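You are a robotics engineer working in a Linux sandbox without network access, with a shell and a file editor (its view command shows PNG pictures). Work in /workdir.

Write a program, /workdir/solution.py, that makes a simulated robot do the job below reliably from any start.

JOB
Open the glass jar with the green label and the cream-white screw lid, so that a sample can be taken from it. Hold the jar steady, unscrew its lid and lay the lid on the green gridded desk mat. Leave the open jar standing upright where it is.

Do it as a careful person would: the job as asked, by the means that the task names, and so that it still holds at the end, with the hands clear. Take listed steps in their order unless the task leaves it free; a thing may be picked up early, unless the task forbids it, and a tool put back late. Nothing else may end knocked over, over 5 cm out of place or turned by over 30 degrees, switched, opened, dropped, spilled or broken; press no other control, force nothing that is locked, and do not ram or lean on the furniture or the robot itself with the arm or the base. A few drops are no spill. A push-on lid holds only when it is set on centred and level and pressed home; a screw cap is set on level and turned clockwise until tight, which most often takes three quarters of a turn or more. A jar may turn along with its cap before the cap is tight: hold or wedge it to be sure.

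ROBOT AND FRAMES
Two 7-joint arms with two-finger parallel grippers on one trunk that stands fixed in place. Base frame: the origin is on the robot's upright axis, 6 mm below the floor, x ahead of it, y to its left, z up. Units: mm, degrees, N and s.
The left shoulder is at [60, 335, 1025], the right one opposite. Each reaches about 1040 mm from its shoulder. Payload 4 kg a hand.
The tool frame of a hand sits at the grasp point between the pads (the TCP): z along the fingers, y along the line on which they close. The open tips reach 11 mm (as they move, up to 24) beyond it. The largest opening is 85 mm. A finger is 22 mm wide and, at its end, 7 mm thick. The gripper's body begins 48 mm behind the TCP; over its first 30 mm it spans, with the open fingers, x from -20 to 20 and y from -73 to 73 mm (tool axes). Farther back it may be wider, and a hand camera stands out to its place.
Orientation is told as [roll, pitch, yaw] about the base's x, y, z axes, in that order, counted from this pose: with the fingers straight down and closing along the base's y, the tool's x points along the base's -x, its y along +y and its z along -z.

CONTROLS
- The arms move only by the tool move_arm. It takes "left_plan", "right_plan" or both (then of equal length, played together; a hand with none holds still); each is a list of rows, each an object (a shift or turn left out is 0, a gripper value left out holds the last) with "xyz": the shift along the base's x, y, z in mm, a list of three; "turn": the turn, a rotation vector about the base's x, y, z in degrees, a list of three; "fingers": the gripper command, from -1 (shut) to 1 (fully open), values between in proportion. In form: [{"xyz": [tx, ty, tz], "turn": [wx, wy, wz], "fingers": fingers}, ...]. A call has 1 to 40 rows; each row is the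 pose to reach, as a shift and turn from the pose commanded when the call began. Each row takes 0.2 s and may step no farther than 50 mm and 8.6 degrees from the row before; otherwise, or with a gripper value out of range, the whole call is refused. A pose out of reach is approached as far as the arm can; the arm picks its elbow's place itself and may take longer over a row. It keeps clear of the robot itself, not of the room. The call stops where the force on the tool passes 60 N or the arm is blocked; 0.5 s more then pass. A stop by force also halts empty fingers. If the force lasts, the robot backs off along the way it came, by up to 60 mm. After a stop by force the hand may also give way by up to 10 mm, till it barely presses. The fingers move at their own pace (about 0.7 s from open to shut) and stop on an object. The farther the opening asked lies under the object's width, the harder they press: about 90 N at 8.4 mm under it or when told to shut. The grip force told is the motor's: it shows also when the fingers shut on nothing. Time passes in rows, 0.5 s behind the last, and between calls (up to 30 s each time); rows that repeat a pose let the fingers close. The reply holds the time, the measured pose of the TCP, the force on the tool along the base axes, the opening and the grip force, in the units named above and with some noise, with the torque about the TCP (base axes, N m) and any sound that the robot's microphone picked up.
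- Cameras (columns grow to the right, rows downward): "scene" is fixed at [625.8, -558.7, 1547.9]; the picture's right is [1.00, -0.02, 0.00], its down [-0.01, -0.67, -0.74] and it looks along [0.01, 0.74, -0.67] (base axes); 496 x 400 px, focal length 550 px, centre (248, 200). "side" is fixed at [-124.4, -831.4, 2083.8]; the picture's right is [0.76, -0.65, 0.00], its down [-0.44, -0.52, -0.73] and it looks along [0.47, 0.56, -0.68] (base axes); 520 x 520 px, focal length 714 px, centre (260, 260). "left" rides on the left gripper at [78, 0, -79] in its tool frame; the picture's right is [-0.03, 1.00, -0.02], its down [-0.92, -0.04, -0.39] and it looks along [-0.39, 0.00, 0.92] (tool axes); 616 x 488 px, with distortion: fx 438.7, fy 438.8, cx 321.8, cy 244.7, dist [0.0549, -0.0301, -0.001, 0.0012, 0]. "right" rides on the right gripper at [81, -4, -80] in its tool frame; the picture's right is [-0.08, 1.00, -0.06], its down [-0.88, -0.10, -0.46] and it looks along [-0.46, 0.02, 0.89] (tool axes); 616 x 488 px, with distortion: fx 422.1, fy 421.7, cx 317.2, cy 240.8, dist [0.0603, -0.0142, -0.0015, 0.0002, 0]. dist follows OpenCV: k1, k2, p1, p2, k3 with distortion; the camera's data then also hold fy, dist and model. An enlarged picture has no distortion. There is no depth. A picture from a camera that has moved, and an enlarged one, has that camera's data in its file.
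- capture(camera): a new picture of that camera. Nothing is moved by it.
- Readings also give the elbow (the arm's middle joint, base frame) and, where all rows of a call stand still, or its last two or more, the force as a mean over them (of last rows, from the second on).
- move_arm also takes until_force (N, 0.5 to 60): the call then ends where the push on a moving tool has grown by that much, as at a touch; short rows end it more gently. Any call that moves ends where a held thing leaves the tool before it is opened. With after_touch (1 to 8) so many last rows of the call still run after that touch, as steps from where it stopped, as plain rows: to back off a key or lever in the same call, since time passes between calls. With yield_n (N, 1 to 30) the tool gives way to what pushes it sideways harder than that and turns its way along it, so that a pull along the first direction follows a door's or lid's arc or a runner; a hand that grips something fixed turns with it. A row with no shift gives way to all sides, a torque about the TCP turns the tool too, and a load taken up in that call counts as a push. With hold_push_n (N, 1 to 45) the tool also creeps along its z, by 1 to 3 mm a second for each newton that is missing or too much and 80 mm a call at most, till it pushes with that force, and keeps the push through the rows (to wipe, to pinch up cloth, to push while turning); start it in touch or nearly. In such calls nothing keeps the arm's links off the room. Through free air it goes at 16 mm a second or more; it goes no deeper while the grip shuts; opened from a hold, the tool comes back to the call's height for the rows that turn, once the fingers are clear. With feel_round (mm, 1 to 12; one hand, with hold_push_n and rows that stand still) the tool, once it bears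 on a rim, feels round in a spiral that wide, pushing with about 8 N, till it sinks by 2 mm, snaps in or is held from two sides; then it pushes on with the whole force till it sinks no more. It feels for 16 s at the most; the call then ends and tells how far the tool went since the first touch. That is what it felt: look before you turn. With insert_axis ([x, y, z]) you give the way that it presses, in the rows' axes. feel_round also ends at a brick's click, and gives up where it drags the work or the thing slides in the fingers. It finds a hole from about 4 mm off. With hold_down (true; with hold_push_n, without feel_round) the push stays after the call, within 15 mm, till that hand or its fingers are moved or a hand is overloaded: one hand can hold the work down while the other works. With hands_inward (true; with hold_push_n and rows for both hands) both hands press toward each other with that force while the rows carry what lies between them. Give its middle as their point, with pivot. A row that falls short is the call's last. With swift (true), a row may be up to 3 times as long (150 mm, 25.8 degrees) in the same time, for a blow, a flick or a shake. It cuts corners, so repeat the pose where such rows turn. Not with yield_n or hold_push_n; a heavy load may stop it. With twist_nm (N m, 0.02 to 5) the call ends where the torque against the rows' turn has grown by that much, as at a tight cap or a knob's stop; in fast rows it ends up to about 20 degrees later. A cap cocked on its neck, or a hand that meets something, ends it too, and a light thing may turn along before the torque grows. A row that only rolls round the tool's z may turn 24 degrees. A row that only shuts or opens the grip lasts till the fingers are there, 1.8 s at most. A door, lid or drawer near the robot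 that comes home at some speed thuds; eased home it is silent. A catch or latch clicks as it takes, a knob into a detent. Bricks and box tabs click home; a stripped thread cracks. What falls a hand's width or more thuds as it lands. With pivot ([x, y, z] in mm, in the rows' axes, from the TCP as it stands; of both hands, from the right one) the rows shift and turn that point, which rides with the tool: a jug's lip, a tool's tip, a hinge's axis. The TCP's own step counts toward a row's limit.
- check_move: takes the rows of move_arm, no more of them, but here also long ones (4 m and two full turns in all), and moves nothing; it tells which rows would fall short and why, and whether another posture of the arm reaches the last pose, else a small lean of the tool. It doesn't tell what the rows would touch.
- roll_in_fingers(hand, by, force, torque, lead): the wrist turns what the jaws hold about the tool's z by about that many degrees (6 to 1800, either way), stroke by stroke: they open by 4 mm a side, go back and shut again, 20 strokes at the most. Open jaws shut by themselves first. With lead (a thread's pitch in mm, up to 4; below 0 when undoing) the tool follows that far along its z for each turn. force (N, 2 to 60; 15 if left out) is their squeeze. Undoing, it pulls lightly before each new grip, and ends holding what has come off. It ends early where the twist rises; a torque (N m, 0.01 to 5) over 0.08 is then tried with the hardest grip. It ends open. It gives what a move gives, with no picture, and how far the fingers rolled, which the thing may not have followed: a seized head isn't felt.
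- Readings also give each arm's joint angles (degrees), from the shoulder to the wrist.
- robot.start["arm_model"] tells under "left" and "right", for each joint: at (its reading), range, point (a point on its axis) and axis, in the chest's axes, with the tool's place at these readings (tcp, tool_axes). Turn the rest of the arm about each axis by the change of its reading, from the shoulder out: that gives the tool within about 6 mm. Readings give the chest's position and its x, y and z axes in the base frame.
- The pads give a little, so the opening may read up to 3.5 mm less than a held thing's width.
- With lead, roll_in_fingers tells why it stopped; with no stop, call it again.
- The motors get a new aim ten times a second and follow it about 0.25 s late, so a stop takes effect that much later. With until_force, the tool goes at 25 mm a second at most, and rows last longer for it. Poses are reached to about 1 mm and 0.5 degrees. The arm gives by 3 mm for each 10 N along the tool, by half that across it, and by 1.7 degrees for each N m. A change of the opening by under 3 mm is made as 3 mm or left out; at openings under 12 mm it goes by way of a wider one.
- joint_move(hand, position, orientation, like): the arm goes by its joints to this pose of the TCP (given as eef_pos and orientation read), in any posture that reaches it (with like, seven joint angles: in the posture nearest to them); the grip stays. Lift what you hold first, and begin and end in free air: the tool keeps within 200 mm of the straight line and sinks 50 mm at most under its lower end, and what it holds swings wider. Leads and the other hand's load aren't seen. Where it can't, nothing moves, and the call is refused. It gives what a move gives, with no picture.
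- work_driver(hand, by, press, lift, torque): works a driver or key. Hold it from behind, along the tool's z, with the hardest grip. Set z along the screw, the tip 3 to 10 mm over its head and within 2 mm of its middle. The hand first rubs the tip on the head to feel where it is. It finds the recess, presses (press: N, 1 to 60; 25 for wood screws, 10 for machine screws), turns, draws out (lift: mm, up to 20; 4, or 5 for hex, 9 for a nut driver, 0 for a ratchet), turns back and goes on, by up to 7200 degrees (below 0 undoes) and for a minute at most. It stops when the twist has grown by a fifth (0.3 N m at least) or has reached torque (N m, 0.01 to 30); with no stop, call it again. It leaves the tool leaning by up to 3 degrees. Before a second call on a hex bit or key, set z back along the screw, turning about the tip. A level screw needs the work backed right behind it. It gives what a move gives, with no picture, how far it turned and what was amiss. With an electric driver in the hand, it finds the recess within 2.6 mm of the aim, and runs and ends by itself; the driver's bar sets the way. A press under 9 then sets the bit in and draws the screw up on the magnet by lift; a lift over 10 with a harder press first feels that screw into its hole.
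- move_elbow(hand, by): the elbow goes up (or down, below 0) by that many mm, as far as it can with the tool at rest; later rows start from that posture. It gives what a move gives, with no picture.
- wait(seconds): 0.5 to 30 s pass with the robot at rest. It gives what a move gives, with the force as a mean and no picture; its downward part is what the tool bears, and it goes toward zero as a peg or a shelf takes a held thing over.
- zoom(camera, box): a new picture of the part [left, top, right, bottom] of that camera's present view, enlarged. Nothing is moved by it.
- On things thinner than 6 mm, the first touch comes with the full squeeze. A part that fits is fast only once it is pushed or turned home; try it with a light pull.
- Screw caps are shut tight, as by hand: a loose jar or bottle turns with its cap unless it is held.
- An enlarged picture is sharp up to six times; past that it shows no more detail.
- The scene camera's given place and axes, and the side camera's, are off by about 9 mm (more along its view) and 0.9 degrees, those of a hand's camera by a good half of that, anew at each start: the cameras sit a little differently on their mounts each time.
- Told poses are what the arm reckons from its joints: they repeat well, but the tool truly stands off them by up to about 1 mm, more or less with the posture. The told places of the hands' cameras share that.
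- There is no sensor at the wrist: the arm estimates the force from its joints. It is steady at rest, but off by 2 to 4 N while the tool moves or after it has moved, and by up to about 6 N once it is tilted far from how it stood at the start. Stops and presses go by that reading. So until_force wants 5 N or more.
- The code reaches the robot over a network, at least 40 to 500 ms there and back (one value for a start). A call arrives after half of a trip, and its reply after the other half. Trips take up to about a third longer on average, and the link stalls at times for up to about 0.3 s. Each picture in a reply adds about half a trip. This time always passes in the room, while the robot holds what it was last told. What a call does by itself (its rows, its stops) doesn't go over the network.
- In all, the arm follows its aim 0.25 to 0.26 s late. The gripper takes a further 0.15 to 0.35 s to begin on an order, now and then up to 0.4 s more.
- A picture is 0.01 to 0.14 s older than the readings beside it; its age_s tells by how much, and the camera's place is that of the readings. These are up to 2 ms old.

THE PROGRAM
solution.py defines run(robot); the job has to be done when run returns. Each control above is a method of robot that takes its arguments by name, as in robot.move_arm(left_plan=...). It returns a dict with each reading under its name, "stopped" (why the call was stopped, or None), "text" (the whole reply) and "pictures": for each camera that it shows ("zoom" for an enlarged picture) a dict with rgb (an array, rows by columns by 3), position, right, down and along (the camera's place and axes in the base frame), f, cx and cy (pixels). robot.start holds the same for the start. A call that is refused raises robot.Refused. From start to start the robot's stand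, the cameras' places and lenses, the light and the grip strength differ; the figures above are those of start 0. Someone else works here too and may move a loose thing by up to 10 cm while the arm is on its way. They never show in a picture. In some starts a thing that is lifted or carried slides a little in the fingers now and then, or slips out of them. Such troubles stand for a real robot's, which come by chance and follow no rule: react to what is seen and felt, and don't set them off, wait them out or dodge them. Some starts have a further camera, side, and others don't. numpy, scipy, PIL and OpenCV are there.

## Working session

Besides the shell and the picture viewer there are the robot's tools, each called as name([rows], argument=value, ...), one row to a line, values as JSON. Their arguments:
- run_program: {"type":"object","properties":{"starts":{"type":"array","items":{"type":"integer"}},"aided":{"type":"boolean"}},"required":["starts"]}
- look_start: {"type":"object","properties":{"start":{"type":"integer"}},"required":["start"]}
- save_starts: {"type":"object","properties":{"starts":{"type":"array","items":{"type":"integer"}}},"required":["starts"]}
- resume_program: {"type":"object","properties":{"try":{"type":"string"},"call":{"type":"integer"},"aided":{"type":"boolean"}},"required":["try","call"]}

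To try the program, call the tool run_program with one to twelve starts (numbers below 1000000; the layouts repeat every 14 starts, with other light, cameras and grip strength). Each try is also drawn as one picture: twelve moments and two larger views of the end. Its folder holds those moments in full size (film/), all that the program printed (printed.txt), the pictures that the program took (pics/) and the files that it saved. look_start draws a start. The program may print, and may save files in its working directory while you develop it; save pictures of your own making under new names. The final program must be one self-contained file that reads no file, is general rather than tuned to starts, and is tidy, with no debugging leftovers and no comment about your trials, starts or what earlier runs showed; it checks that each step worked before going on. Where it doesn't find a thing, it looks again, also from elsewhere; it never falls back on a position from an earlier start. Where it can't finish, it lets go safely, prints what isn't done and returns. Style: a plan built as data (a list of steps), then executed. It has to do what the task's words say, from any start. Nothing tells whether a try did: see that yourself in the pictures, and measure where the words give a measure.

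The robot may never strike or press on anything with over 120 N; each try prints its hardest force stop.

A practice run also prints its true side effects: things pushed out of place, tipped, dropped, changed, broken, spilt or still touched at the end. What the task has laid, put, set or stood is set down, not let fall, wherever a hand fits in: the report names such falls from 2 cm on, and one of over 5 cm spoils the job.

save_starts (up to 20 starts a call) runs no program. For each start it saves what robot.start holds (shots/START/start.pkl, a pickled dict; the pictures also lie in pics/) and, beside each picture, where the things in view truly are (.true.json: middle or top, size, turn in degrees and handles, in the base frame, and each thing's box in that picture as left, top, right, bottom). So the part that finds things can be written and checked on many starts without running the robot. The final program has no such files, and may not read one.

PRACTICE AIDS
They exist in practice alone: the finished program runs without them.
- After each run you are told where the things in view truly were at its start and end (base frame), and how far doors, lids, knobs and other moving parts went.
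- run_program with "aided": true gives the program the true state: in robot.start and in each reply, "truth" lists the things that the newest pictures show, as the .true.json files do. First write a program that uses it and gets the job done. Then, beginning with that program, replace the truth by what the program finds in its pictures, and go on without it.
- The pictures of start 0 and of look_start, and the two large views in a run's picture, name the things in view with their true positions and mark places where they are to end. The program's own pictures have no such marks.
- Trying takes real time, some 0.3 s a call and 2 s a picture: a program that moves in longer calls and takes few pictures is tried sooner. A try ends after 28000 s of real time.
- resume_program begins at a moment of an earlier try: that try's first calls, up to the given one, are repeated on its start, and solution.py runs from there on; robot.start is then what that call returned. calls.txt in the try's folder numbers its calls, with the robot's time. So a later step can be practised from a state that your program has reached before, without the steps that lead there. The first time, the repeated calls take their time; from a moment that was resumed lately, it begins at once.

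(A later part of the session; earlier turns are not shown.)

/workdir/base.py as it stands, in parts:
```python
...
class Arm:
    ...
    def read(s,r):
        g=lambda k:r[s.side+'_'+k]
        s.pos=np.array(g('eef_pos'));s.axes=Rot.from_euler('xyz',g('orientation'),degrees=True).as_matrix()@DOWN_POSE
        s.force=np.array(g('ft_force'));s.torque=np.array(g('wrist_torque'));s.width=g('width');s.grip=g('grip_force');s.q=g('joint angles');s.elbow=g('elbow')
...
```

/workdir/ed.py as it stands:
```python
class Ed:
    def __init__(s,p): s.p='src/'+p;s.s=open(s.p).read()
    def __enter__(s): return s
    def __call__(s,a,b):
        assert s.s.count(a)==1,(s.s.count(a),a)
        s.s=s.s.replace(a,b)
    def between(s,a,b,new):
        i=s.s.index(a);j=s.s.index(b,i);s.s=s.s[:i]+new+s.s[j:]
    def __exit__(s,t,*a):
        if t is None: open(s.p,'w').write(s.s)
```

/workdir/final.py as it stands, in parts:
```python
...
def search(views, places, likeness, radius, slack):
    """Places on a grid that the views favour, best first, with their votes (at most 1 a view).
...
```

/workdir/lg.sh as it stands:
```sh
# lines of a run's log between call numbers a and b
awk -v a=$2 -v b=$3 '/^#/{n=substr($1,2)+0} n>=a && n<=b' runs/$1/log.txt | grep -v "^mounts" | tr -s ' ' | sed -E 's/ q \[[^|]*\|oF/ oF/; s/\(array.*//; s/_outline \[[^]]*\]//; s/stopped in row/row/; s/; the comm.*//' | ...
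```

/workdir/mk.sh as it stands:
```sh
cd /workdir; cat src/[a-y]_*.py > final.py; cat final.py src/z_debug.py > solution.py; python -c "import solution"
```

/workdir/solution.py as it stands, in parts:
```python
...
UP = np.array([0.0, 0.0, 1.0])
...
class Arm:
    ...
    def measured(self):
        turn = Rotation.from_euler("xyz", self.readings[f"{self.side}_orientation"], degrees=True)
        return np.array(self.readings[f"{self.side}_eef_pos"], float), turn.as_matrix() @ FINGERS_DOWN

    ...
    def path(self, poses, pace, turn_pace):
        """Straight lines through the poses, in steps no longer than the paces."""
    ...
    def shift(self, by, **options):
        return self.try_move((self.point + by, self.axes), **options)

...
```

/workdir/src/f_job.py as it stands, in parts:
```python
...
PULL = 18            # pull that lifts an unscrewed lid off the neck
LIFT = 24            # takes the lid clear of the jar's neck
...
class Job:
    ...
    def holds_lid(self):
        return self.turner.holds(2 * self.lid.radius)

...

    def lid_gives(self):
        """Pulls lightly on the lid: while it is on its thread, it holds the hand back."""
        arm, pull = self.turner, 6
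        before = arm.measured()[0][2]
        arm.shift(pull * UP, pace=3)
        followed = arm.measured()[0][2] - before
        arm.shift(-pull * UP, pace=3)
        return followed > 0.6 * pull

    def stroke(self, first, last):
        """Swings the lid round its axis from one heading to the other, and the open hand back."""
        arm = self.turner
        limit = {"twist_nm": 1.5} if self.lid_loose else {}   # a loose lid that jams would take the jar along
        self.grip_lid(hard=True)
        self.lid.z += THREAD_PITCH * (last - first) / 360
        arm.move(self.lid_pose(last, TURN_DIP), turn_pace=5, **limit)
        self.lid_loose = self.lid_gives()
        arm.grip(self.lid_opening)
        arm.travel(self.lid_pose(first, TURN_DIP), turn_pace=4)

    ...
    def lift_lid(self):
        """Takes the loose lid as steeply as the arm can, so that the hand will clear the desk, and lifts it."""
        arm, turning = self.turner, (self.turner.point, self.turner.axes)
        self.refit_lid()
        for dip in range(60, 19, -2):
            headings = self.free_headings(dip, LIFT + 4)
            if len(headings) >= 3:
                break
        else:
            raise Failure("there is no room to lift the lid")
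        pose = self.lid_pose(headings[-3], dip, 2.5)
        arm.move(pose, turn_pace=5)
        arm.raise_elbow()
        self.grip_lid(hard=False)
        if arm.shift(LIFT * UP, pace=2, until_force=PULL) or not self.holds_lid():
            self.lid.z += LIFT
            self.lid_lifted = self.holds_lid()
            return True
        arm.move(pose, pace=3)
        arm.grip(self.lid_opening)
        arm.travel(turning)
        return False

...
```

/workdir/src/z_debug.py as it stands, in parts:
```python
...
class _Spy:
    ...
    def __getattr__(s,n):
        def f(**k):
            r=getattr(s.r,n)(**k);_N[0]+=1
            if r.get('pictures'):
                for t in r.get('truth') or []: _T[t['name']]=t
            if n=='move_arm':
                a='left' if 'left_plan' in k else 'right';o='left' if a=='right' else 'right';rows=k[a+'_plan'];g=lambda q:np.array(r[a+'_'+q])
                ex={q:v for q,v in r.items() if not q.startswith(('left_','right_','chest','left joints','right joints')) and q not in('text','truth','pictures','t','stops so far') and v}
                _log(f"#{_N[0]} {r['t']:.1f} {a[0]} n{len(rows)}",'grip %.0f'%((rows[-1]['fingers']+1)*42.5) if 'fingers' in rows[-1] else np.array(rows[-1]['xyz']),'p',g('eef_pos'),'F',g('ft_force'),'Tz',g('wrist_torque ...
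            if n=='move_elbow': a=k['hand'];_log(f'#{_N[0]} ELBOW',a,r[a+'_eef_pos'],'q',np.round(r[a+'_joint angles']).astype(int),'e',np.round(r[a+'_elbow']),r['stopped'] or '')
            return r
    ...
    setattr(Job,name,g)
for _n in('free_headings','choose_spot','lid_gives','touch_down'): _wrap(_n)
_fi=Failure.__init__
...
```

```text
truly, parts that move: keyboard w key slides from 0 (shut) to 2 (open) mm: -0 at the start, -0 to -0 on the way, -0 at the end; keyboard x key slides from 0 (shut) to 2 (open) mm: -0 at the start, -0 to -0 on the way, -0 at the end; keyboard q key slides from 0 (shut) to 2 (open) mm: -0 at the start, -0 to -0 on the way, -0 at the end; keyboard space key slides from 0 (shut) to 2 (open) mm: -0 at the start, -0 to -0 on the way, -0 at the end; keyboard c key slides from 0 (shut) to 2 (open) mm: -0 at the start, -0 to -0 on the way, -0 at the end; keyboard v key slides from 0 (shut) to 2 (open) mm: -0 at the start, -0 to -0 on the way, -0 at the end; keyboard b key slides from 0 (shut) to 2 (open) mm: -0 at the start, -0 to -0 on the way, -0 at the end; keyboard n key slides from 0 (shut) to 2 (open) mm: -0 at the start, -0 to -0 on the way, -0 at the end
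Done: the jar stands open and its lid lies on the mat.

start 8455: the program ran to its end; ended at 245 s after 168 calls; force stops 0; side effects: none; picture: runs/025_start8455/film.png
truly, at the start (base frame, mm): mayonnaise jar middle [871.0, 43.0, 843.0], turned -42.0 degrees; key case middle [621.0, 411.0, 1203.0], turned -42.0 degrees; pocket notebook middle [555.0, 288.0, 790.0], turned -34.0 degrees; pocket notebook middle [552.0, 291.0, 782.0], turned -42.0 degrees; pocket notebook middle [549.0, 294.0, 774.0], turned -50.0 degrees; desk thermometer middle [649.0, 153.0, 791.0], turned -47.0 degrees; folded glasses middle [691.0, 191.0, 789.0], turned -37.0 degrees; crumpled tissue middle [683.0, 341.0, 795.0], its own corners [[618.0, 372.0, 810.0], [634.0, 374.0, 774.0], [738.0, 296.0, 791.0], [730.0, 295.0, 822.0]], 28% lying open; coiled phone lead middle [692.0, 308.0, 782.0], turned -42.0 degrees; coiled headphone lead middle [696.0, 494.0, 1155.0], turned -42.0 degrees; pin box lid middle [780.0, 268.0, 830.0], turned -42.0 degrees; pin box middle [780.0, 268.0, 803.0], turned -42.0 degrees; felt pen middle [722.0, 478.0, 855.0], turned -5.0 degrees; felt pen middle [746.0, 473.0, 876.0], turned -5.0 degrees; keyboard w key middle [870.0, 270.0, 904.0], slid to -0.0 (shut 0.0, open 2.0); keyboard q key middle [878.0, 288.0, 904.0], slid to -0.0 (shut 0.0, open 2.0)
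truly, at the end (base frame, mm): mayonnaise jar middle [872.0, 45.0, 843.0], turned -45.0 degrees; keyboard space key middle [914.0, 200.0, 904.0], slid to -0.0 (shut 0.0, open 2.0); lid middle [789.0, 114.0, 781.0], turned -127.0 degrees; keyboard x key middle [884.0, 258.0, 904.0], slid to -0.0 (shut 0.0, open 2.0); keyboard c key middle [898.0, 245.0, 904.0], slid to -0.0 (shut 0.0, open 2.0); keyboard w key middle [870.0, 270.0, 904.0], slid to -0.0 (shut 0.0, open 2.0); keyboard v key middle [911.0, 233.0, 904.0], slid to -0.0 (shut 0.0, open 2.0); keyboard b key middle [925.0, 221.0, 904.0], slid to -0.0 (shut 0.0, open 2.0); keyboard n key middle [939.0, 208.0, 904.0], slid to -0.0 (shut 0.0, open 2.0); desk thermometer middle [649.0, 153.0, 791.0], turned -47.0 degrees; folded glasses middle [691.0, 191.0, 789.0], turned -37.0 degrees; pin box lid middle [780.0, 268.0, 830.0], turned -42.0 degrees; keyboard d key middle [906.0, 263.0, 904.0], slid to -0.0 (shut 0.0, open 2.0); keyboard s key middle [892.0, 275.0, 904.0], slid to -0.0 (shut 0.0, open 2.0); keyboard f key middle [919.0, 251.0, 904.0], slid to -0.0 (shut 0.0, open 2.0); keyboard q key middle [878.0, 288.0, 904.0], slid to -0.0 (shut 0.0, open 2.0)
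truly, parts that move: keyboard w key slides from 0 (shut) to 2 (open) mm: -0 at the start, -0 to -0 on the way, -0 at the end; keyboard q key slides from 0 (shut) to 2 (open) mm: -0 at the start, -0 to -0 on the way, -0 at the end; keyboard x key slides from 0 (shut) to 2 (open) mm: -0 at the start, -0 to -0 on the way, -0 at the end; keyboard space key slides from 0 (shut) to 2 (open) mm: -0 at the start, -0 to -0 on the way, -0 at the end; keyboard v key slides from 0 (shut) to 2 (open) mm: -0 at the start, -0 to -0 on the way, -0 at the end; keyboard c key slides from 0 (shut) to 2 (open) mm: -0 at the start, -0 to -0 on the way, -0 at the end; keyboard b key slides from 0 (shut) to 2 (open) mm: -0 at the start, -0 to -0 on the way, -0 at the end; keyboard n key slides from 0 (shut) to 2 (open) mm: -0 at the start, -0 to -0 on the way, -0 at the end
Done: the jar stands open and its lid lies on the mat.

start 9512: the program ran to its end; ended at 202 s after 157 calls; force stops 0; side effects: none; picture: runs/025_start9512/film.png
truly, at the start (base frame, mm): mayonnaise jar middle [896.0, 12.0, 799.0], turned -48.0 degrees; key case middle [696.0, 388.0, 1143.0], turned -48.0 degrees; pocket notebook middle [620.0, 278.0, 751.0], turned -40.0 degrees; pocket notebook middle [618.0, 281.0, 742.0], turned -48.0 degrees; pocket notebook middle [615.0, 283.0, 733.0], turned -56.0 degrees; coiled headphone lead middle [775.0, 459.0, 1098.0], turned -48.0 degrees; desk thermometer middle [713.0, 128.0, 748.0], turned -48.0 degrees; folded glasses middle [740.0, 172.0, 749.0], turned -43.0 degrees; crumpled tissue middle [742.0, 311.0, 752.0], its own corners [[688.0, 357.0, 762.0], [713.0, 339.0, 730.0], [778.0, 257.0, 749.0], [774.0, 260.0, 779.0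]], 27% lying open; coiled phone lead middle [753.0, 283.0, 739.0], turned -48.0 degrees; cord sample ring middle [595.0, 421.0, 1445.0], turned -48.0 degrees; lid middle [896.0, 12.0, 853.0], turned -19.0 degrees
truly, at the end (base frame, mm): mayonnaise jar middle [897.0, 13.0, 799.0], turned -48.0 degrees; keyboard space key middle [953.0, 157.0, 857.0], slid to -0.0 (shut 0.0, open 2.0); desk thermometer middle [713.0, 128.0, 748.0], turned -48.0 degrees; lid middle [844.0, 94.0, 739.0], turned -88.0 degrees; keyboard x key middle [931.0, 215.0, 857.0], slid to -0.0 (shut 0.0, open 2.0); keyboard c key middle [942.0, 202.0, 857.0], slid to -0.0 (shut 0.0, open 2.0); folded glasses middle [740.0, 172.0, 749.0], turned -43.0 degrees; keyboard w key middle [919.0, 228.0, 857.0], slid to -0.0 (shut 0.0, open 2.0); keyboard v key middle [954.0, 189.0, 857.0], slid to -0.0 (shut 0.0, open 2.0); keyboard b key middle [966.0, 176.0, 857.0], slid to -0.0 (shut 0.0, open 2.0); keyboard n key middle [978.0, 163.0, 857.0], slid to -0.0 (shut 0.0, open 2.0); keyboard s key middle [940.0, 231.0, 857.0], slid to -0.0 (shut 0.0, open 2.0); keyboard d key middle [952.0, 218.0, 857.0], slid to -0.0 (shut 0.0, open 2.0); keyboard q key middle [928.0, 244.0, 857.0], slid to -0.0 (shut 0.0, open 2.0); keyboard f key middle [963.0, 205.0, 857.0], slid to -0.0 (shut 0.0, open 2.0); keyboard g key middle [975.0, 192.0, 857.0], slid to -0.0 (shut 0.0, open 2.0)
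truly, parts that move: keyboard space key slides from 0 (shut) to 2 (open) mm: -0 at the start, -0 to -0 on the way, -0 at the end; keyboard c key slides from 0 (shut) to 2 (open) mm: -0 at the start, -0 to -0 on the way, -0 at the end; keyboard x key slides from 0 (shut) to 2 (open) mm: -0 at the start, -0 to -0 on the way, -0 at the end; keyboard v key slides from 0 (shut) to 2 (open) mm: -0 at the start, -0 to -0 on the way, -0 at the end; keyboard w key slides from 0 (shut) to 2 (open) mm: -0 at the start, -0 to -0 on the way, -0 at the end; keyboard b key slides from 0 (shut) to 2 (open) mm: -0 at the start, -0 to -0 on the way, -0 at the end; keyboard n key slides from 0 (shut) to 2 (open) mm: -0 at the start, -0 to -0 on the way, -0 at the end; keyboard d key slides from 0 (shut) to 2 (open) mm: -0 at the start, -0 to -0 on the way, -0 at the end
Done: the jar stands open and its lid lies on the mat.

start 10681: the program ran to its end; ended at 236 s after 168 calls; force stops 0; side effects: none; picture: runs/025_start10681/film.png
truly, at the start (base frame, mm): mayonnaise jar middle [871.0, 43.0, 843.0], turned -42.0 degrees; key case middle [621.0, 411.0, 1203.0], turned -42.0 degrees; pocket notebook middle [555.0, 288.0, 790.0], turned -34.0 degrees; pocket notebook middle [552.0, 291.0, 782.0], turned -42.0 degrees; pocket notebook middle [549.0, 294.0, 774.0], turned -50.0 degrees; desk thermometer middle [649.0, 153.0, 791.0], turned -47.0 degrees; coiled headphone lead middle [696.0, 494.0, 1155.0], turned -42.0 degrees; folded glasses middle [691.0, 191.0, 789.0], turned -37.0 degrees; crumpled tissue middle [683.0, 341.0, 795.0], its own corners [[618.0, 372.0, 810.0], [634.0, 374.0, 774.0], [738.0, 296.0, 791.0], [730.0, 295.0, 822.0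]], 28% lying open; coiled phone lead middle [692.0, 308.0, 782.0], turned -42.0 degrees
truly, at the end (base frame, mm): mayonnaise jar middle [870.0, 44.0, 843.0], turned -42.0 degrees; keyboard space key middle [914.0, 200.0, 904.0], slid to -0.0 (shut 0.0, open 2.0); lid middle [793.0, 120.0, 781.0], turned -108.0 degrees; keyboard x key middle [884.0, 258.0, 904.0], slid to -0.0 (shut 0.0, open 2.0); keyboard c key middle [898.0, 245.0, 904.0], slid to -0.0 (shut 0.0, open 2.0); keyboard w key middle [870.0, 270.0, 904.0], slid to -0.0 (shut 0.0, open 2.0); keyboard v key middle [911.0, 233.0, 904.0], slid to -0.0 (shut 0.0, open 2.0); keyboard b key middle [925.0, 221.0, 904.0], slid to -0.0 (shut 0.0, open 2.0); desk thermometer middle [649.0, 153.0, 791.0], turned -47.0 degrees; keyboard n key middle [939.0, 208.0, 904.0], slid to -0.0 (shut 0.0, open 2.0); folded glasses middle [691.0, 191.0, 789.0], turned -37.0 degrees; pin box lid middle [780.0, 268.0, 830.0], turned -42.0 degrees; keyboard s key middle [892.0, 275.0, 904.0], slid to -0.0 (shut 0.0, open 2.0); keyboard d key middle [906.0, 263.0, 904.0], slid to -0.0 (shut 0.0, open 2.0); keyboard q key middle [878.0, 288.0, 904.0], slid to -0.0 (shut 0.0, open 2.0); keyboard f key middle [919.0, 251.0, 904.0], slid to -0.0 (shut 0.0, open 2.0)
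truly, parts that move: keyboard w key slides from 0 (shut) to 2 (open) mm: -0 at the start, -0 to -0 on the way, -0 at the end; keyboard x key slides from 0 (shut) to 2 (open) mm: -0 at the start, -0 to -0 on the way, -0 at the end; keyboard q key slides from 0 (shut) to 2 (open) mm: -0 at the start, -0 to -0 on the way, -0 at the end; keyboard space key slides from 0 (shut) to 2 (open) mm: -0 at the start, -0 to -0 on the way, -0 at the end; keyboard c key slides from 0 (shut) to 2 (open) mm: -0 at the start, -0 to -0 on the way, -0 at the end; keyboard v key slides from 0 (shut) to 2 (open) mm: -0 at the start, -0 to -0 on the way, -0 at the end; keyboard b key slides from 0 (shut) to 2 (open) mm: -0 at the start, -0 to -0 on the way, -0 at the end; keyboard n key slides from 0 (shut) to 2 (open) mm: -0 at the start, -0 to -0 on the way, -0 at the end
Done: the jar stands open and its lid lies on the mat.

start 11712: the program ran to its end; ended at 209 s after 157 calls; force stops 0; side effects: none; picture: runs/025_start11712/film.png
truly, at the start (base frame, mm): mayonnaise jar middle [881.0, 26.0, 822.0], turned -45.0 degrees; pocket notebook middle [583.0, 288.0, 774.0], turned -37.0 degrees; key case middle [655.0, 405.0, 1182.0], turned -45.0 degrees; pocket notebook middle [580.0, 291.0, 766.0], turned -45.0 degrees; pocket notebook middle [577.0, 293.0, 757.0], turned -53.0 degrees; desk thermometer middle [677.0, 137.0, 772.0], turned -52.0 degrees; folded glasses middle [712.0, 184.0, 771.0], turned -40.0 degrees; crumpled tissue middle [711.0, 330.0, 779.0], its own corners [[649.0, 368.0, 791.0], [669.0, 372.0, 757.0], [759.0, 278.0, 776.0], [749.0, 278.0, 807.0]], 28% lying open; coiled phone lead middle [720.0, 299.0, 764.0], turned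 -45.0 degrees; pin box lid middle [804.0, 254.0, 815.0], turned -45.0 degrees; felt pen middle [735.0, 420.0, 849.0], turned -62.0 degrees; felt pen middle [721.0, 444.0, 859.0], turned -62.0 degrees; coiled headphone lead middle [734.0, 482.0, 1135.0], turned -45.0 degrees; felt pen middle [744.0, 428.0, 853.0], turned -53.0 degrees; pin box middle [804.0, 254.0, 787.0], turned -45.0 degrees; felt pen middle [711.0, 469.0, 841.0], turned -63.0 degrees
truly, at the end (base frame, mm): mayonnaise jar middle [881.0, 28.0, 822.0], turned -43.0 degrees; keyboard space key middle [933.0, 179.0, 886.0], slid to -0.0 (shut 0.0, open 2.0); lid middle [808.0, 97.0, 764.0], turned -123.0 degrees; desk thermometer middle [677.0, 137.0, 772.0], turned -52.0 degrees; keyboard x key middle [907.0, 238.0, 886.0], slid to -0.0 (shut 0.0, open 2.0); keyboard c key middle [919.0, 225.0, 886.0], slid to -0.0 (shut 0.0, open 2.0); keyboard w key middle [894.0, 251.0, 886.0], slid to -0.0 (shut 0.0, open 2.0); keyboard v key middle [932.0, 212.0, 886.0], slid to -0.0 (shut 0.0, open 2.0); folded glasses middle [712.0, 184.0, 771.0], turned -40.0 degrees; keyboard b key middle [945.0, 199.0, 886.0], slid to -0.0 (shut 0.0, open 2.0); pin box lid middle [804.0, 254.0, 815.0], turned -45.0 degrees; keyboard n key middle [958.0, 186.0, 886.0], slid to -0.0 (shut 0.0, open 2.0); keyboard d key middle [928.0, 242.0, 886.0], slid to -0.0 (shut 0.0, open 2.0); keyboard s key middle [915.0, 255.0, 886.0], slid to -0.0 (shut 0.0, open 2.0); keyboard f key middle [941.0, 229.0, 886.0], slid to -0.0 (shut 0.0, open 2.0); keyboard q key middle [903.0, 268.0, 886.0], slid to -0.0 (shut 0.0, open 2.0)
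truly, parts that move: keyboard w key slides from 0 (shut) to 2 (open) mm: -0 at the start, -0 to -0 on the way, -0 at the end; keyboard space key slides from 0 (shut) to 2 (open) mm: -0 at the start, -0 to -0 on the way, -0 at the end; keyboard c key slides from 0 (shut) to 2 (open) mm: -0 at the start, -0 to -0 on the way, -0 at the end; keyboard x key slides from 0 (shut) to 2 (open) mm: -0 at the start, -0 to -0 on the way, -0 at the end; keyboard v key slides from 0 (shut) to 2 (open) mm: -0 at the start, -0 to -0 on the way, -0 at the end; keyboard b key slides from 0 (shut) to 2 (open) mm: -0 at the start, -0 to -0 on the way, -0 at the end; keyboard n key slides from 0 (shut) to 2 (open) mm: -0 at the start, -0 to -0 on the way, -0 at the end; keyboard d key slides from 0 (shut) to 2 (open) mm: -0 at the start, -0 to -0 on the way, -0 at the end
Done: the jar stands open and its lid lies on the mat.

start 12835: the program ran to its end; ended at 266 s after 194 calls; force stops 0; side effects: none; picture: runs/025_start12835/film.png
truly, at the start (base frame, mm): mayonnaise jar middle [874.0, 38.0, 816.0], turned -44.0 degrees; key case middle [645.0, 402.0, 1164.0], turned -44.0 degrees; pocket notebook middle [587.0, 289.0, 766.0], turned -48.0 degrees; pocket notebook middle [585.0, 292.0, 758.0], turned -56.0 degrees; pocket notebook middle [583.0, 295.0, 750.0], turned -64.0 degrees; coiled headphone lead middle [720.0, 479.0, 1118.0], turned -44.0 degrees; desk thermometer middle [690.0, 130.0, 765.0], turned -53.0 degrees; folded glasses middle [706.0, 187.0, 764.0], turned -39.0 degrees; cord sample ring middle [541.0, 428.0, 1469.0], turned -44.0 degrees
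truly, at the end (base frame, mm): mayonnaise jar middle [874.0, 38.0, 816.0], turned -43.0 degrees; keyboard space key middle [921.0, 188.0, 875.0], slid to -0.0 (shut 0.0, open 2.0); desk thermometer middle [690.0, 130.0, 765.0], turned -53.0 degrees; lid middle [806.0, 106.0, 756.0], turned -120.0 degrees; keyboard x key middle [894.0, 245.0, 875.0], slid to -0.0 (shut 0.0, open 2.0); keyboard w key middle [881.0, 257.0, 875.0], slid to -0.0 (shut 0.0, open 2.0); keyboard c key middle [907.0, 233.0, 875.0], slid to -0.0 (shut 0.0, open 2.0); keyboard v key middle [920.0, 220.0, 875.0], slid to -0.0 (shut 0.0, open 2.0); keyboard b key middle [933.0, 208.0, 875.0], slid to -0.0 (shut 0.0, open 2.0); folded glasses middle [706.0, 187.0, 764.0], turned -39.0 degrees; pin box lid middle [794.0, 258.0, 805.0], turned -44.0 degrees; keyboard n key middle [945.0, 196.0, 875.0], slid to -0.0 (shut 0.0, open 2.0); keyboard s key middle [902.0, 262.0, 875.0], slid to -0.0 (shut 0.0, open 2.0); keyboard d key middle [915.0, 249.0, 875.0], slid to -0.0 (shut 0.0, open 2.0); keyboard q key middle [890.0, 274.0, 875.0], slid to -0.0 (shut 0.0, open 2.0); keyboard f key middle [928.0, 237.0, 875.0], slid to -0.0 (shut 0.0, open 2.0)
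truly, parts that move: keyboard w key slides from 0 (shut) to 2 (open) mm: -0 at the start, -0 to -0 on the way, -0 at the end; keyboard x key slides from 0 (shut) to 2 (open) mm: -0 at the start, -0 to -0 on the way, -0 at the end; keyboard q key slides from 0 (shut) to 2 (open) mm: -0 at the start, -0 to -0 on the way, -0 at the end; keyboard space key slides from 0 (shut) to 2 (open) mm: -0 at the start, -0 to -0 on the way, -0 at the end; keyboard c key slides from 0 (shut) to 2 (open) mm: -0 at the start, -0 to -0 on the way, -0 at the end; keyboard v key slides from 0 (shut) to 2 (open) mm: -0 at the start, -0 to -0 on the way, -0 at the end; keyboard b key slides from 0 (shut) to 2 (open) mm: -0 at the start, -0 to -0 on the way, -0 at the end; keyboard n key slides from 0 (shut) to 2 (open) mm: -0 at the start, -0 to -0 on the way, -0 at the end
Done: the jar stands open and its lid lies on the mat.
```

```bash
cd /workdir && cp final.py final_v2.py && sh mk.sh && grep -n capture runs/025_start5199/calls.txt | awk '{printf "%s ",$1}' | sed -E 's/[0-9]+://g'; ls runs/025_start5199/pics | grep png | tr '\n' ' ' | sed 's/.png//g'
```

```text
1 2 3 4 7 8 9 11 13 15 17 19 21 23 37 38 44 45 47 48 60 61 102 103 120 121 125 126 128 129 139 140 144 145 147 148 160 161 164 165 182 183 203 204 225 226 247 248 000_left 000_right 000_scene 000_side 001_left 002_right 003_left 004_right 007_left 009_right 010_scene 012_left 015_left 017_left 020_right 022_right 025_right 027_left 044_left 045_right 053_left 054_right 056_left 057_right 072_left 073_right 124_left 125_right 145_left 146_right 150_left 151_right 154_left 155_right 166_left 167_right 171_left 172_right 175_left 176_right 189_left 190_right 194_left 195_right 214_left 215_right 237_left 238_right 261_left 262_right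 285_left 286_right 
```

run_program(starts=[5199], aided=true)

```text
start 5199: the program ran to its end; ended at 259 s after 171 calls; force stops 0; side effects: none; picture: runs/026_start5199/film.png
truly, at the start (base frame, mm): mayonnaise jar middle [841.0, 0.0, 820.0], turned -89.0 degrees; desk thermometer middle [776.0, 210.0, 772.0], turned -89.0 degrees; folded glasses middle [827.0, 226.0, 772.0], turned -84.0 degrees; lid middle [841.0, 0.0, 871.0], turned -89.0 degrees; colour pencil middle [782.0, -345.0, 758.0], turned 173.0 degrees; computer mouse middle [862.0, -125.0, 780.0], turned -19.0 degrees; pocket notebook middle [805.0, 388.0, 775.0], turned -81.0 degrees; pocket notebook middle [804.0, 391.0, 766.0], turned -89.0 degrees; gridded desk mat middle [860.0, -142.0, 754.0], turned -89.0 degrees; colour pencil middle [820.0, -386.0, 758.0], turned 157.0 degrees; pocket notebook middle [804.0, 395.0, 757.0], turned -97.0 degrees; plug charger middle [866.0, -323.0, 766.0], turned -69.0 degrees
truly, at the end (base frame, mm): mayonnaise jar middle [841.0, 0.0, 820.0], turned -88.0 degrees; computer mouse middle [862.0, -125.0, 780.0], turned -19.0 degrees; drawing tablet middle [866.0, -85.0, 760.0], turned -88.0 degrees; gridded desk mat middle [860.0, -142.0, 754.0], turned -89.0 degrees; lid middle [843.0, 101.0, 763.0], turned -170.0 degrees; desk thermometer middle [776.0, 210.0, 772.0], turned -89.0 degrees; keyboard space key middle [981.0, 73.0, 883.0], slid to -0.0 (shut 0.0, open 2.0); folded glasses middle [827.0, 226.0, 772.0], turned -84.0 degrees; keyboard scan key middle [1035.0, -114.0, 883.0], slid to -0.0 (shut 0.0, open 2.0); keyboard middle [1019.0, -11.0, 876.0], turned -89.0 degrees; keyboard n key middle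 [1004.0, 62.0, 883.0], slid to -0.0 (shut 0.0, open 2.0); keyboard b key middle [1004.0, 79.0, 883.0], slid to -0.0 (shut 0.0, open 2.0); keyboard v key middle [1003.0, 97.0, 883.0], slid to -0.0 (shut 0.0, open 2.0); binder clip middle [901.0, -276.0, 763.0], turned -59.0 degrees; keyboard save key middle [1037.0, -171.0, 883.0], slid to -0.0 (shut 0.0, open 2.0); keyboard m key middle [1023.0, -4.0, 883.0], slid to -0.0 (shut 0.0, open 2.0)
truly, parts that move: keyboard space key slides from 0 (shut) to 2 (open) mm: -0 at the start, -0 to -0 on the way, -0 at the end; keyboard n key slides from 0 (shut) to 2 (open) mm: -0 at the start, -0 to -0 on the way, -0 at the end; keyboard b key slides from 0 (shut) to 2 (open) mm: -0 at the start, -0 to -0 on the way, -0 at the end; keyboard v key slides from 0 (shut) to 2 (open) mm: -0 at the start, -0 to -0 on the way, -0 at the end; keyboard c key slides from 0 (shut) to 2 (open) mm: -0 at the start, -0 to -0 on the way, -0 at the end; keyboard x key slides from 0 (shut) to 2 (open) mm: -0 at the start, -0 to -0 on the way, -0 at the end; keyboard k key slides from 0 (shut) to 2 (open) mm: -0 at the start, -0 to -0 on the way, -0 at the end; keyboard l key slides from 0 (shut) to 2 (open) mm: -0 at the start, -0 to -0 on the way, -0 at the end
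Done: the jar stands open and its lid lies on the mat.
```

```bash
cd /workdir && sh lg.sh 026_start5199 47 150 | grep -E "grip (0|6|5)| 6\.\]|n[5-9]|n1[0-9]|gives|FIT|HEAD" | cut -c1-150; python - <<'EOF'
import cv2,numpy as np
d='runs/025_start5199/pics/'
ims=[cv2.resize(cv2.imread(d+n+'.png'),None,fx=.7,fy=.7,interpolation=cv2.INTER_AREA) for n in '072_left 124_left 145_left 073_right 125_right 146_right'.split()]
cv2.imwrite('f5199.png',np.vstack([np.hstack(ims[:3]),np.hstack(ims[3:])]))
EOF
```

```text
#50 67.9 r n8 [14. 26.5 0. ] p [836. -9.8 831.7] F [-0.1 -2.7 0.3] Tz 0.16 w 85.2/0 oF [-1.1 -0.1 -0.1] ow 85.2 
#51 69.4 r n1 grip 64 p [836. -10. 831.7] F [ 0.3 -2.9 1.1] Tz 0.22 w 74.4/84 oF [-1.2 -0.2 0. ] ow 85.2 
 HEAD (15, 12) -58 -19
 FIT#61 lid [840.4 -0.3 878.6] [63.3 15. ] moved [ 0.1 0.5 -0.1] q 0.95 err [-0.6 -0.3 -0.4] [64.0, 63.0, 15.0] -88.0 0
#65 86.7 l n1 grip 0 p [839.3 2.3 879.5] F [-2.9 0.6 -0.7] Tz 0.51 w 62.8/83 oF [ 3.6 -3.5 0.5] ow 74.4 
#66 89.0 l n8 [-1.2 -1.5 0.5] p [837.5 0.5 880. ] F [-2.6 0.5 0.7] Tz 0.5 w 62.8/83 oF [ 2.2 -2.6 0.1] ow 74.4 
#67 90.3 l n3 [0. 0. 6.] p [838. 1. 881.7] F [-1.5 -0.3 -7.5] Tz 0.53 w 62.8/83 oF [ 0.4 -1.3 2.4] ow 74.4 
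 lid_gives False
#75 103.2 l n1 grip 0 p [839.2 2.4 879.7] F [-1.7 -0.4 -0.4] Tz 0.59 w 63.2/84 oF [-0.2 -2.3 0.2] ow 74.4 
#76 105.7 l n8 [-1.2 -1.5 0.5] p [837.6 1. 880. ] F [-0.6 -0.8 0.8] Tz 0.7 w 63.2/83 oF [-0.1 -0.9 0.4] ow 74.4 
#77 107.0 l n3 [0. 0. 6.] p [837.8 1.1 881.9] F [ 1.2 -1.1 -7.6] Tz 0.57 w 63.2/83 oF [-1.5 -1.8 3. ] ow 74.4 
 lid_gives False
#84 117.5 l n1 grip 0 p [839.1 2.6 879.7] F [-1.2 0. -0.3] Tz 0.54 w 63.2/83 oF [ 0.7 -1.2 0. ] ow 74.4 
#85 119.9 l n8 [-1.2 -1.5 0.5] p [837.6 1.1 880. ] F [-1.7 0.2 -0.7] Tz 0.48 w 63.2/83 oF [ 0.2 0.4 -0.3] ow 74.4 
#86 121.2 l n3 [0. 0. 6.] p [837.6 1.5 882.3] F [ 0.7 0.2 -8.8] Tz 0.53 w 63.2/83 oF [-1. -0.6 2.4] ow 74.4 
 lid_gives False
#93 131.8 l n1 grip 0 p [838.9 2.8 880.6] F [-2.1 -1.2 -1.5] Tz 0.74 w 62.8/82 oF [ 0.7 -2.2 0.5] ow 74.4 
#94 134.3 l n8 [-1.2 -1.5 0.5] p [837.5 1.2 880.9] F [-0.7 -0.2 1.6] Tz 0.56 w 62.8/82 oF [ 0.3 -2.7 -0.6] ow 74.4 
#95 135.6 l n3 [0. 0. 6.] p [837.8 1.1 882.6] F [ 0.8 0.2 -7. ] Tz 0.34 w 62.8/82 oF [-1.1 -1.8 1.6] ow 74.4 
 lid_gives False
#102 146.5 l n1 grip 0 p [838.7 2.9 881. ] F [-2.1 0.4 -1.6] Tz 0.78 w 63.2/83 oF [ 0. -3.2 0.6] ow 74.4 
#103 148.8 l n8 [-1.2 -1.5 0.5] p [837.3 1.7 881.5] F [-2.9 -0.9 -0.8] Tz 0.57 w 63.2/84 oF [ 2.4 -0.4 0.2] ow 74.4 
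#104 150.1 l n3 [0. 0. 6.] p [837.6 1.2 883.5] F [-1.3 0.8 -8.2] Tz 0.45 w 63.2/83 oF [-0.2 -1.1 2. ] ow 74.4 
 lid_gives False
#111 160.6 l n1 grip 0 p [839.1 2.4 881.4] F [-1.7 -0.5 -0.8] Tz 0.71 w 62.8/83 oF [ 0.6 -1.7 0.1] ow 74.4 
#112 162.9 l n8 [-1.2 -1.5 0.5] p [837.8 1.5 881.5] F [-1.2 -2. 0.1] Tz 0.69 w 62.8/83 oF [ 0.7 -0.2 -0.4] ow 74.4 
#113 164.2 l n3 [0. 0. 6.] p [838. 1.1 883.6] F [ 0.3 -1. -8. ] Tz 0.42 w 62.8/83 oF [ 0.6 -0.4 1.6] ow 74.4 
 lid_gives False
#121 176.7 l n1 grip 0 p [838.9 1.9 883. ] F [1.1 1.2 1.6] Tz 0.49 w 63.6/84 oF [ 0. -1.8 1.2] ow 74.4 
#122 179.1 l n8 [-1.2 -1.5 0.5] p [837.6 0.2 883.3] F [1.3 1.4 1.1] Tz 0.48 w 63.6/84 oF [-1.1 -1.5 0.5] ow 74.4 
#123 180.4 l n3 [0. 0. 6.] p [837.7 0.7 884.4] F [ 2.6 0.2 -6.5] Tz 0.6 w 63.6/84 oF [-1.2 -0.7 2.1] ow 74.4 
 lid_gives False
#131 192.4 l n1 grip 0 p [839.1 2. 883.9] F [-1.2 1.6 -1. ] Tz 0.65 w 62.4/81 oF [ 1.7 -2.7 0.5] ow 74.4 
#132 194.8 l n8 [-1.2 -1.5 0.5] p [837.3 0.4 883.8] F [-0.1 1.7 1.3] Tz 0.52 w 62.4/81 oF [ 1.3 -1.1 0.4] ow 74.4 
#133 196.8 l n3 [0. 0. 6.] p [838. 0.5 888.9] F [-1. -0.2 -0.5] Tz 0.6 w 62.4/81 oF [ 0.7 -0.8 0.3] ow 74.4 
 lid_gives True
 FIT#141 lid [840.4 -0.6 880.1] [63.3 15. ] moved [ 0. -0.3 -2.7] q 0.65 err [-0.6 -0.6 -0.9] [64.0, 63.0, 15.0] -146.0 0
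 HEAD (60, 28) -43 -36
#142 209.7 l n10 [-0.7 -1. 6.2] p [838.4 -0.1 890.5] F [ 0. -0.7 -0.5] Tz 0.21 w 74.8/0 oF [ 0.4 -1.6 -0.2] ow 74.4 
#144 212.6 l n1 grip 59 p [838.2 1.8 889.9] F [-2.1 0.4 1.4] Tz 0.31 w 62.8/34 oF [ 0. -0.7 0.4] ow 74.4 
#145 216.0 l n13 [ 0. 0. 24.] p [838.2 1.9 913.8] F [-1.2 -0.6 -1.5] Tz 0.15 w 62.8/33 oF [-0.9 -1.2 1.7] ow 74.4 
```

View /workdir/f5199.png

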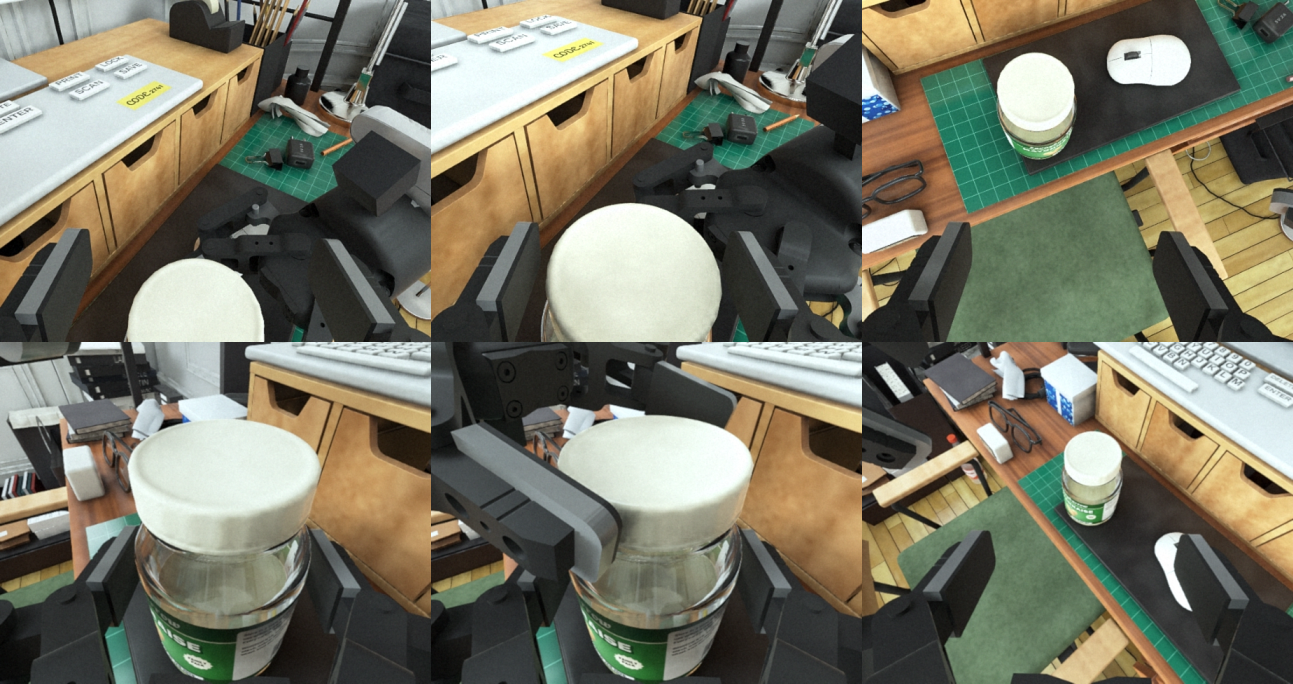

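```bash
cd /workdir && cat > /tmp/e.py <<'EOF'
import sys; sys.path.insert(0,'/workdir')
from ed import Ed
with Ed('f_job.py') as rep:
    rep.between('''    def lid_gives''','''    def stroke''','''    def pull_lid(self, by, **options):
        """Raises the hand with the lid; returns how far it has parted from the hand that holds the jar."""
        before = self.turner.measured()[0] - self.holder.measured()[0]
        self.turner.shift(by * UP, **options)
        return (self.turner.measured()[0] - self.holder.measured()[0] - before)[2]

    def lid_gives(self):
        """Pulls lightly on the lid: while it is on its thread, it keeps the hands together."""
        pull = 6
        parted = self.pull_lid(pull, pace=3)
        self.turner.shift(-pull * UP, pace=3)
        return parted > 0.55 * pull

''')
    rep("self.lid_loose = self.lid_gives()","self.lid_loose = self.lid_loose or self.lid_gives()")
    rep("if arm.shift(LIFT * UP, pace=2, until_force=PULL) or not self.holds_lid():","if self.pull_lid(LIFT, pace=2, until_force=PULL) > LIFT - 5 or not self.holds_lid():")
with Ed('z_debug.py') as rep:
    rep("'lid_gives','touch_down'","'lid_gives','touch_down','pull_lid'")
    rep("'ow',r[o+'_width'],","'ow',r[o+'_width'],'oz',r[o+'_eef_pos'][2],")
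EOF
python /tmp/e.py && sh mk.sh && cat > src/zz_fake2.py <<'EOF'

# false alarm trials
_lg=Job.lid_gives;_k=[0]
def _g(j):
    r=_lg(j);_k[0]+=1
    return r or _k[0]>=4
Job.lid_gives=_g
EOF
cat src/zz_fake2.py >> solution.py
```

```text
(no output)
```

run_program(starts=[5199,205,7321], aided=true)

```text
start 5199: the program ran to its end; ended at 326 s after 218 calls; force stops 0; side effects: none; picture: runs/027_start5199/film.png
truly, at the start (base frame, mm): mayonnaise jar middle [841.0, 0.0, 820.0], turned -89.0 degrees; desk thermometer middle [776.0, 210.0, 772.0], turned -89.0 degrees; folded glasses middle [827.0, 226.0, 772.0], turned -84.0 degrees; lid middle [841.0, 0.0, 871.0], turned -89.0 degrees; colour pencil middle [782.0, -345.0, 758.0], turned 173.0 degrees; computer mouse middle [862.0, -125.0, 780.0], turned -19.0 degrees; pocket notebook middle [805.0, 388.0, 775.0], turned -81.0 degrees; pocket notebook middle [804.0, 391.0, 766.0], turned -89.0 degrees; gridded desk mat middle [860.0, -142.0, 754.0], turned -89.0 degrees; colour pencil middle [820.0, -386.0, 758.0], turned 157.0 degrees; pocket notebook middle [804.0, 395.0, 757.0], turned -97.0 degrees; plug charger middle [866.0, -323.0, 766.0], turned -69.0 degrees
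truly, at the end (base frame, mm): mayonnaise jar middle [840.0, 0.0, 820.0], turned -88.0 degrees; computer mouse middle [862.0, -125.0, 780.0], turned -19.0 degrees; drawing tablet middle [866.0, -85.0, 760.0], turned -88.0 degrees; gridded desk mat middle [860.0, -142.0, 754.0], turned -89.0 degrees; lid middle [844.0, 100.0, 763.0], turned -169.0 degrees; desk thermometer middle [776.0, 210.0, 772.0], turned -89.0 degrees; keyboard space key middle [981.0, 73.0, 883.0], slid to -0.0 (shut 0.0, open 2.0); folded glasses middle [827.0, 226.0, 772.0], turned -84.0 degrees; keyboard scan key middle [1035.0, -114.0, 883.0], slid to -0.0 (shut 0.0, open 2.0); keyboard middle [1019.0, -11.0, 876.0], turned -89.0 degrees; keyboard n key middle [1004.0, 62.0, 883.0], slid to -0.0 (shut 0.0, open 2.0); binder clip middle [901.0, -276.0, 763.0], turned -59.0 degrees; keyboard b key middle [1004.0, 79.0, 883.0], slid to -0.0 (shut 0.0, open 2.0); keyboard m key middle [1023.0, -4.0, 883.0], slid to -0.0 (shut 0.0, open 2.0); keyboard save key middle [1037.0, -171.0, 883.0], slid to -0.0 (shut 0.0, open 2.0); keyboard v key middle [1003.0, 97.0, 883.0], slid to -0.0 (shut 0.0, open 2.0)
truly, parts that move: keyboard space key slides from 0 (shut) to 2 (open) mm: -0 at the start, -0 to -0 on the way, -0 at the end; keyboard n key slides from 0 (shut) to 2 (open) mm: -0 at the start, -0 to -0 on the way, -0 at the end; keyboard b key slides from 0 (shut) to 2 (open) mm: -0 at the start, -0 to -0 on the way, -0 at the end; keyboard v key slides from 0 (shut) to 2 (open) mm: -0 at the start, -0 to -0 on the way, -0 at the end; keyboard c key slides from 0 (shut) to 2 (open) mm: -0 at the start, -0 to -0 on the way, -0 at the end; keyboard x key slides from 0 (shut) to 2 (open) mm: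 -0 at the start, -0 to -0 on the way, -0 at the end; keyboard k key slides from 0 (shut) to 2 (open) mm: -0 at the start, -0 to -0 on the way, -0 at the end; keyboard l key slides from 0 (shut) to 2 (open) mm: -0 at the start, -0 to -0 on the way, -0 at the end
Done: the jar stands open and its lid lies on the mat.

start 205: the program ran to its end; ended at 376 s after 227 calls; force stops 0; side effects: none; picture: runs/027_start205/film.png
truly, at the start (base frame, mm): mayonnaise jar middle [808.0, 19.0, 836.0], turned -84.0 degrees
truly, at the end (base frame, mm): mayonnaise jar middle [808.0, 19.0, 836.0], turned -84.0 degrees; computer mouse middle [841.0, -114.0, 794.0], turned -13.0 degrees; drawing tablet middle [841.0, -69.0, 772.0], turned -83.0 degrees; lid middle [794.0, 129.0, 775.0], turned -155.0 degrees; gridded desk mat middle [840.0, -124.0, 766.0], turned -84.0 degrees; desk thermometer middle [722.0, 230.0, 783.0], turned -84.0 degrees; keyboard space key middle [945.0, 108.0, 900.0], slid to -0.0 (shut 0.0, open 2.0); folded glasses middle [772.0, 251.0, 786.0], turned -79.0 degrees; keyboard n key middle [970.0, 98.0, 900.0], slid to -0.0 (shut 0.0, open 2.0); keyboard b key middle [968.0, 116.0, 900.0], slid to -0.0 (shut 0.0, open 2.0); keyboard v key middle [965.0, 135.0, 900.0], slid to -0.0 (shut 0.0, open 2.0); keyboard c key middle [963.0, 153.0, 900.0], slid to -0.0 (shut 0.0, open 2.0); keyboard x key middle [961.0, 171.0, 900.0], slid to -0.0 (shut 0.0, open 2.0); keyboard scan key middle [1018.0, -80.0, 900.0], slid to -0.0 (shut 0.0, open 2.0); keyboard middle [991.0, 25.0, 891.0], turned -84.0 degrees; keyboard w key middle [959.0, 190.0, 900.0], slid to -0.0 (shut 0.0, open 2.0)
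truly, parts that move: desk lamp head turns from -70 (shut) to 15 (open) degrees: -0 at the start, -0 to -0 on the way, -0 at the end; keyboard space key slides from 0 (shut) to 2 (open) mm: -0 at the start, -0 to -0 on the way, -0 at the end; keyboard n key slides from 0 (shut) to 2 (open) mm: -0 at the start, -0 to -0 on the way, -0 at the end; keyboard b key slides from 0 (shut) to 2 (open) mm: -0 at the start, -0 to -0 on the way, -0 at the end; keyboard v key slides from 0 (shut) to 2 (open) mm: -0 at the start, -0 to -0 on the way, -0 at the end; keyboard c key slides from 0 (shut) to 2 (open) mm: -0 at the start, -0 to -0 on the way, -0 at the end; keyboard x key slides from 0 (shut) to 2 (open) mm: -0 at the start, -0 to -0 on the way, -0 at the end; keyboard k key slides from 0 (shut) to 2 (open) mm: -0 at the start, -0 to -0 on the way, -0 at the end
Done: the jar stands open and its lid lies on the mat.

start 7321: the program ran to its end; ended at 337 s after 232 calls; force stops 0; side effects: none; picture: runs/027_start7321/film.png
truly, at the start (base frame, mm): mayonnaise jar middle [871.0, 43.0, 843.0], turned -42.0 degrees; key case middle [621.0, 411.0, 1203.0], turned -42.0 degrees; pocket notebook middle [555.0, 288.0, 790.0], turned -34.0 degrees; pocket notebook middle [552.0, 291.0, 782.0], turned -42.0 degrees; pocket notebook middle [549.0, 294.0, 774.0], turned -50.0 degrees; desk thermometer middle [649.0, 153.0, 791.0], turned -47.0 degrees; folded glasses middle [691.0, 191.0, 789.0], turned -37.0 degrees; crumpled tissue middle [683.0, 341.0, 795.0], its own corners [[618.0, 372.0, 810.0], [634.0, 374.0, 774.0], [738.0, 296.0, 791.0], [730.0, 295.0, 822.0]], 28% lying open; coiled headphone lead middle [696.0, 494.0, 1155.0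], turned -42.0 degrees; coiled phone lead middle [692.0, 308.0, 782.0], turned -42.0 degrees; pin box lid middle [780.0, 268.0, 830.0], turned -42.0 degrees; pin box middle [780.0, 268.0, 803.0], turned -42.0 degrees; felt pen middle [722.0, 478.0, 855.0], turned -5.0 degrees; felt pen middle [746.0, 473.0, 876.0], turned -5.0 degrees; felt pen middle [724.0, 504.0, 861.0], turned -4.0 degrees; keyboard w key middle [870.0, 270.0, 904.0], slid to -0.0 (shut 0.0, open 2.0)
truly, at the end (base frame, mm): mayonnaise jar middle [872.0, 44.0, 843.0], turned -43.0 degrees; keyboard space key middle [914.0, 200.0, 904.0], slid to -0.0 (shut 0.0, open 2.0); lid middle [784.0, 110.0, 781.0], turned -114.0 degrees; keyboard x key middle [884.0, 258.0, 904.0], slid to -0.0 (shut 0.0, open 2.0); keyboard c key middle [898.0, 245.0, 904.0], slid to -0.0 (shut 0.0, open 2.0); keyboard w key middle [870.0, 270.0, 904.0], slid to -0.0 (shut 0.0, open 2.0); keyboard v key middle [911.0, 233.0, 904.0], slid to -0.0 (shut 0.0, open 2.0); keyboard b key middle [925.0, 221.0, 904.0], slid to -0.0 (shut 0.0, open 2.0); desk thermometer middle [649.0, 153.0, 791.0], turned -47.0 degrees; folded glasses middle [691.0, 191.0, 789.0], turned -37.0 degrees; keyboard n key middle [939.0, 208.0, 904.0], slid to -0.0 (shut 0.0, open 2.0); pin box lid middle [780.0, 268.0, 830.0], turned -42.0 degrees; keyboard d key middle [906.0, 263.0, 904.0], slid to -0.0 (shut 0.0, open 2.0); keyboard s key middle [892.0, 275.0, 904.0], slid to -0.0 (shut 0.0, open 2.0); keyboard f key middle [919.0, 251.0, 904.0], slid to -0.0 (shut 0.0, open 2.0); keyboard q key middle [878.0, 288.0, 904.0], slid to -0.0 (shut 0.0, open 2.0)
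truly, parts that move: keyboard w key slides from 0 (shut) to 2 (open) mm: -0 at the start, -0 to -0 on the way, -0 at the end; keyboard x key slides from 0 (shut) to 2 (open) mm: -0 at the start, -0 to -0 on the way, -0 at the end; keyboard q key slides from 0 (shut) to 2 (open) mm: -0 at the start, -0 to -0 on the way, -0 at the end; keyboard space key slides from 0 (shut) to 2 (open) mm: -0 at the start, -0 to -0 on the way, -0 at the end; keyboard c key slides from 0 (shut) to 2 (open) mm: -0 at the start, -0 to -0 on the way, -0 at the end; keyboard v key slides from 0 (shut) to 2 (open) mm: -0 at the start, -0 to -0 on the way, -0 at the end; keyboard b key slides from 0 (shut) to 2 (open) mm: -0 at the start, -0 to -0 on the way, -0 at the end; keyboard n key slides from 0 (shut) to 2 (open) mm: -0 at the start, -0 to -0 on the way, -0 at the end
Done: the jar stands open and its lid lies on the mat.
```

```bash
cd /workdir && cat > pulls.py <<'EOF'
import sys,re,glob
for d in sorted(glob.glob('runs/'+sys.argv[1]+'*')):
    L=open(d+'/log.txt').read().splitlines();o=[]
    for i,l in enumerate(L):
        if 'pull_lid' in l:
            p=L[i-1];big='24.]' in p;F=re.search(r' F \[(.*?)\]',p)[1].split()[2]
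            o.append(('LIFT ' if big else '')+'%.1f(%s)'%(float(l.split()[-1]),F)+('S' if 'stopped' in p else ''))
    print(d[5:],' '.join(o),'| twist stops',sum('twist' in l or 'torque' in l for l in L))
EOF
python pulls.py 027
```

```text
027_start205 0.0(-5.1) 0.1(-6.2) 0.0(-4.5) 0.1(-6.1) LIFT -0.1(-8.2) LIFT -0.3(-7.2) LIFT -0.3(-7.5) LIFT 0.2(-8.3) LIFT 24.3(1.) | twist stops 0
027_start5199 -0.3(-8.6) 0.2(-8.3) 0.4(-7.4) -0.1(-8.9) LIFT 0.2(-7.3) LIFT -0.3(-7.8) LIFT 0.1(-7.8) LIFT -0.3(-6.8) LIFT 23.5(-0.6) | twist stops 0
027_start7321 0.3(-12.8) 0.2(-12.8) 0.5(-12.8) 0.0(-13.9) LIFT 0.1(-9.2) LIFT 0.1(-9.5) LIFT -0.0(-8.) LIFT 0.0(-10.) LIFT 0.3(-8.6) LIFT 23.3(-1.7) | twist stops 0
```

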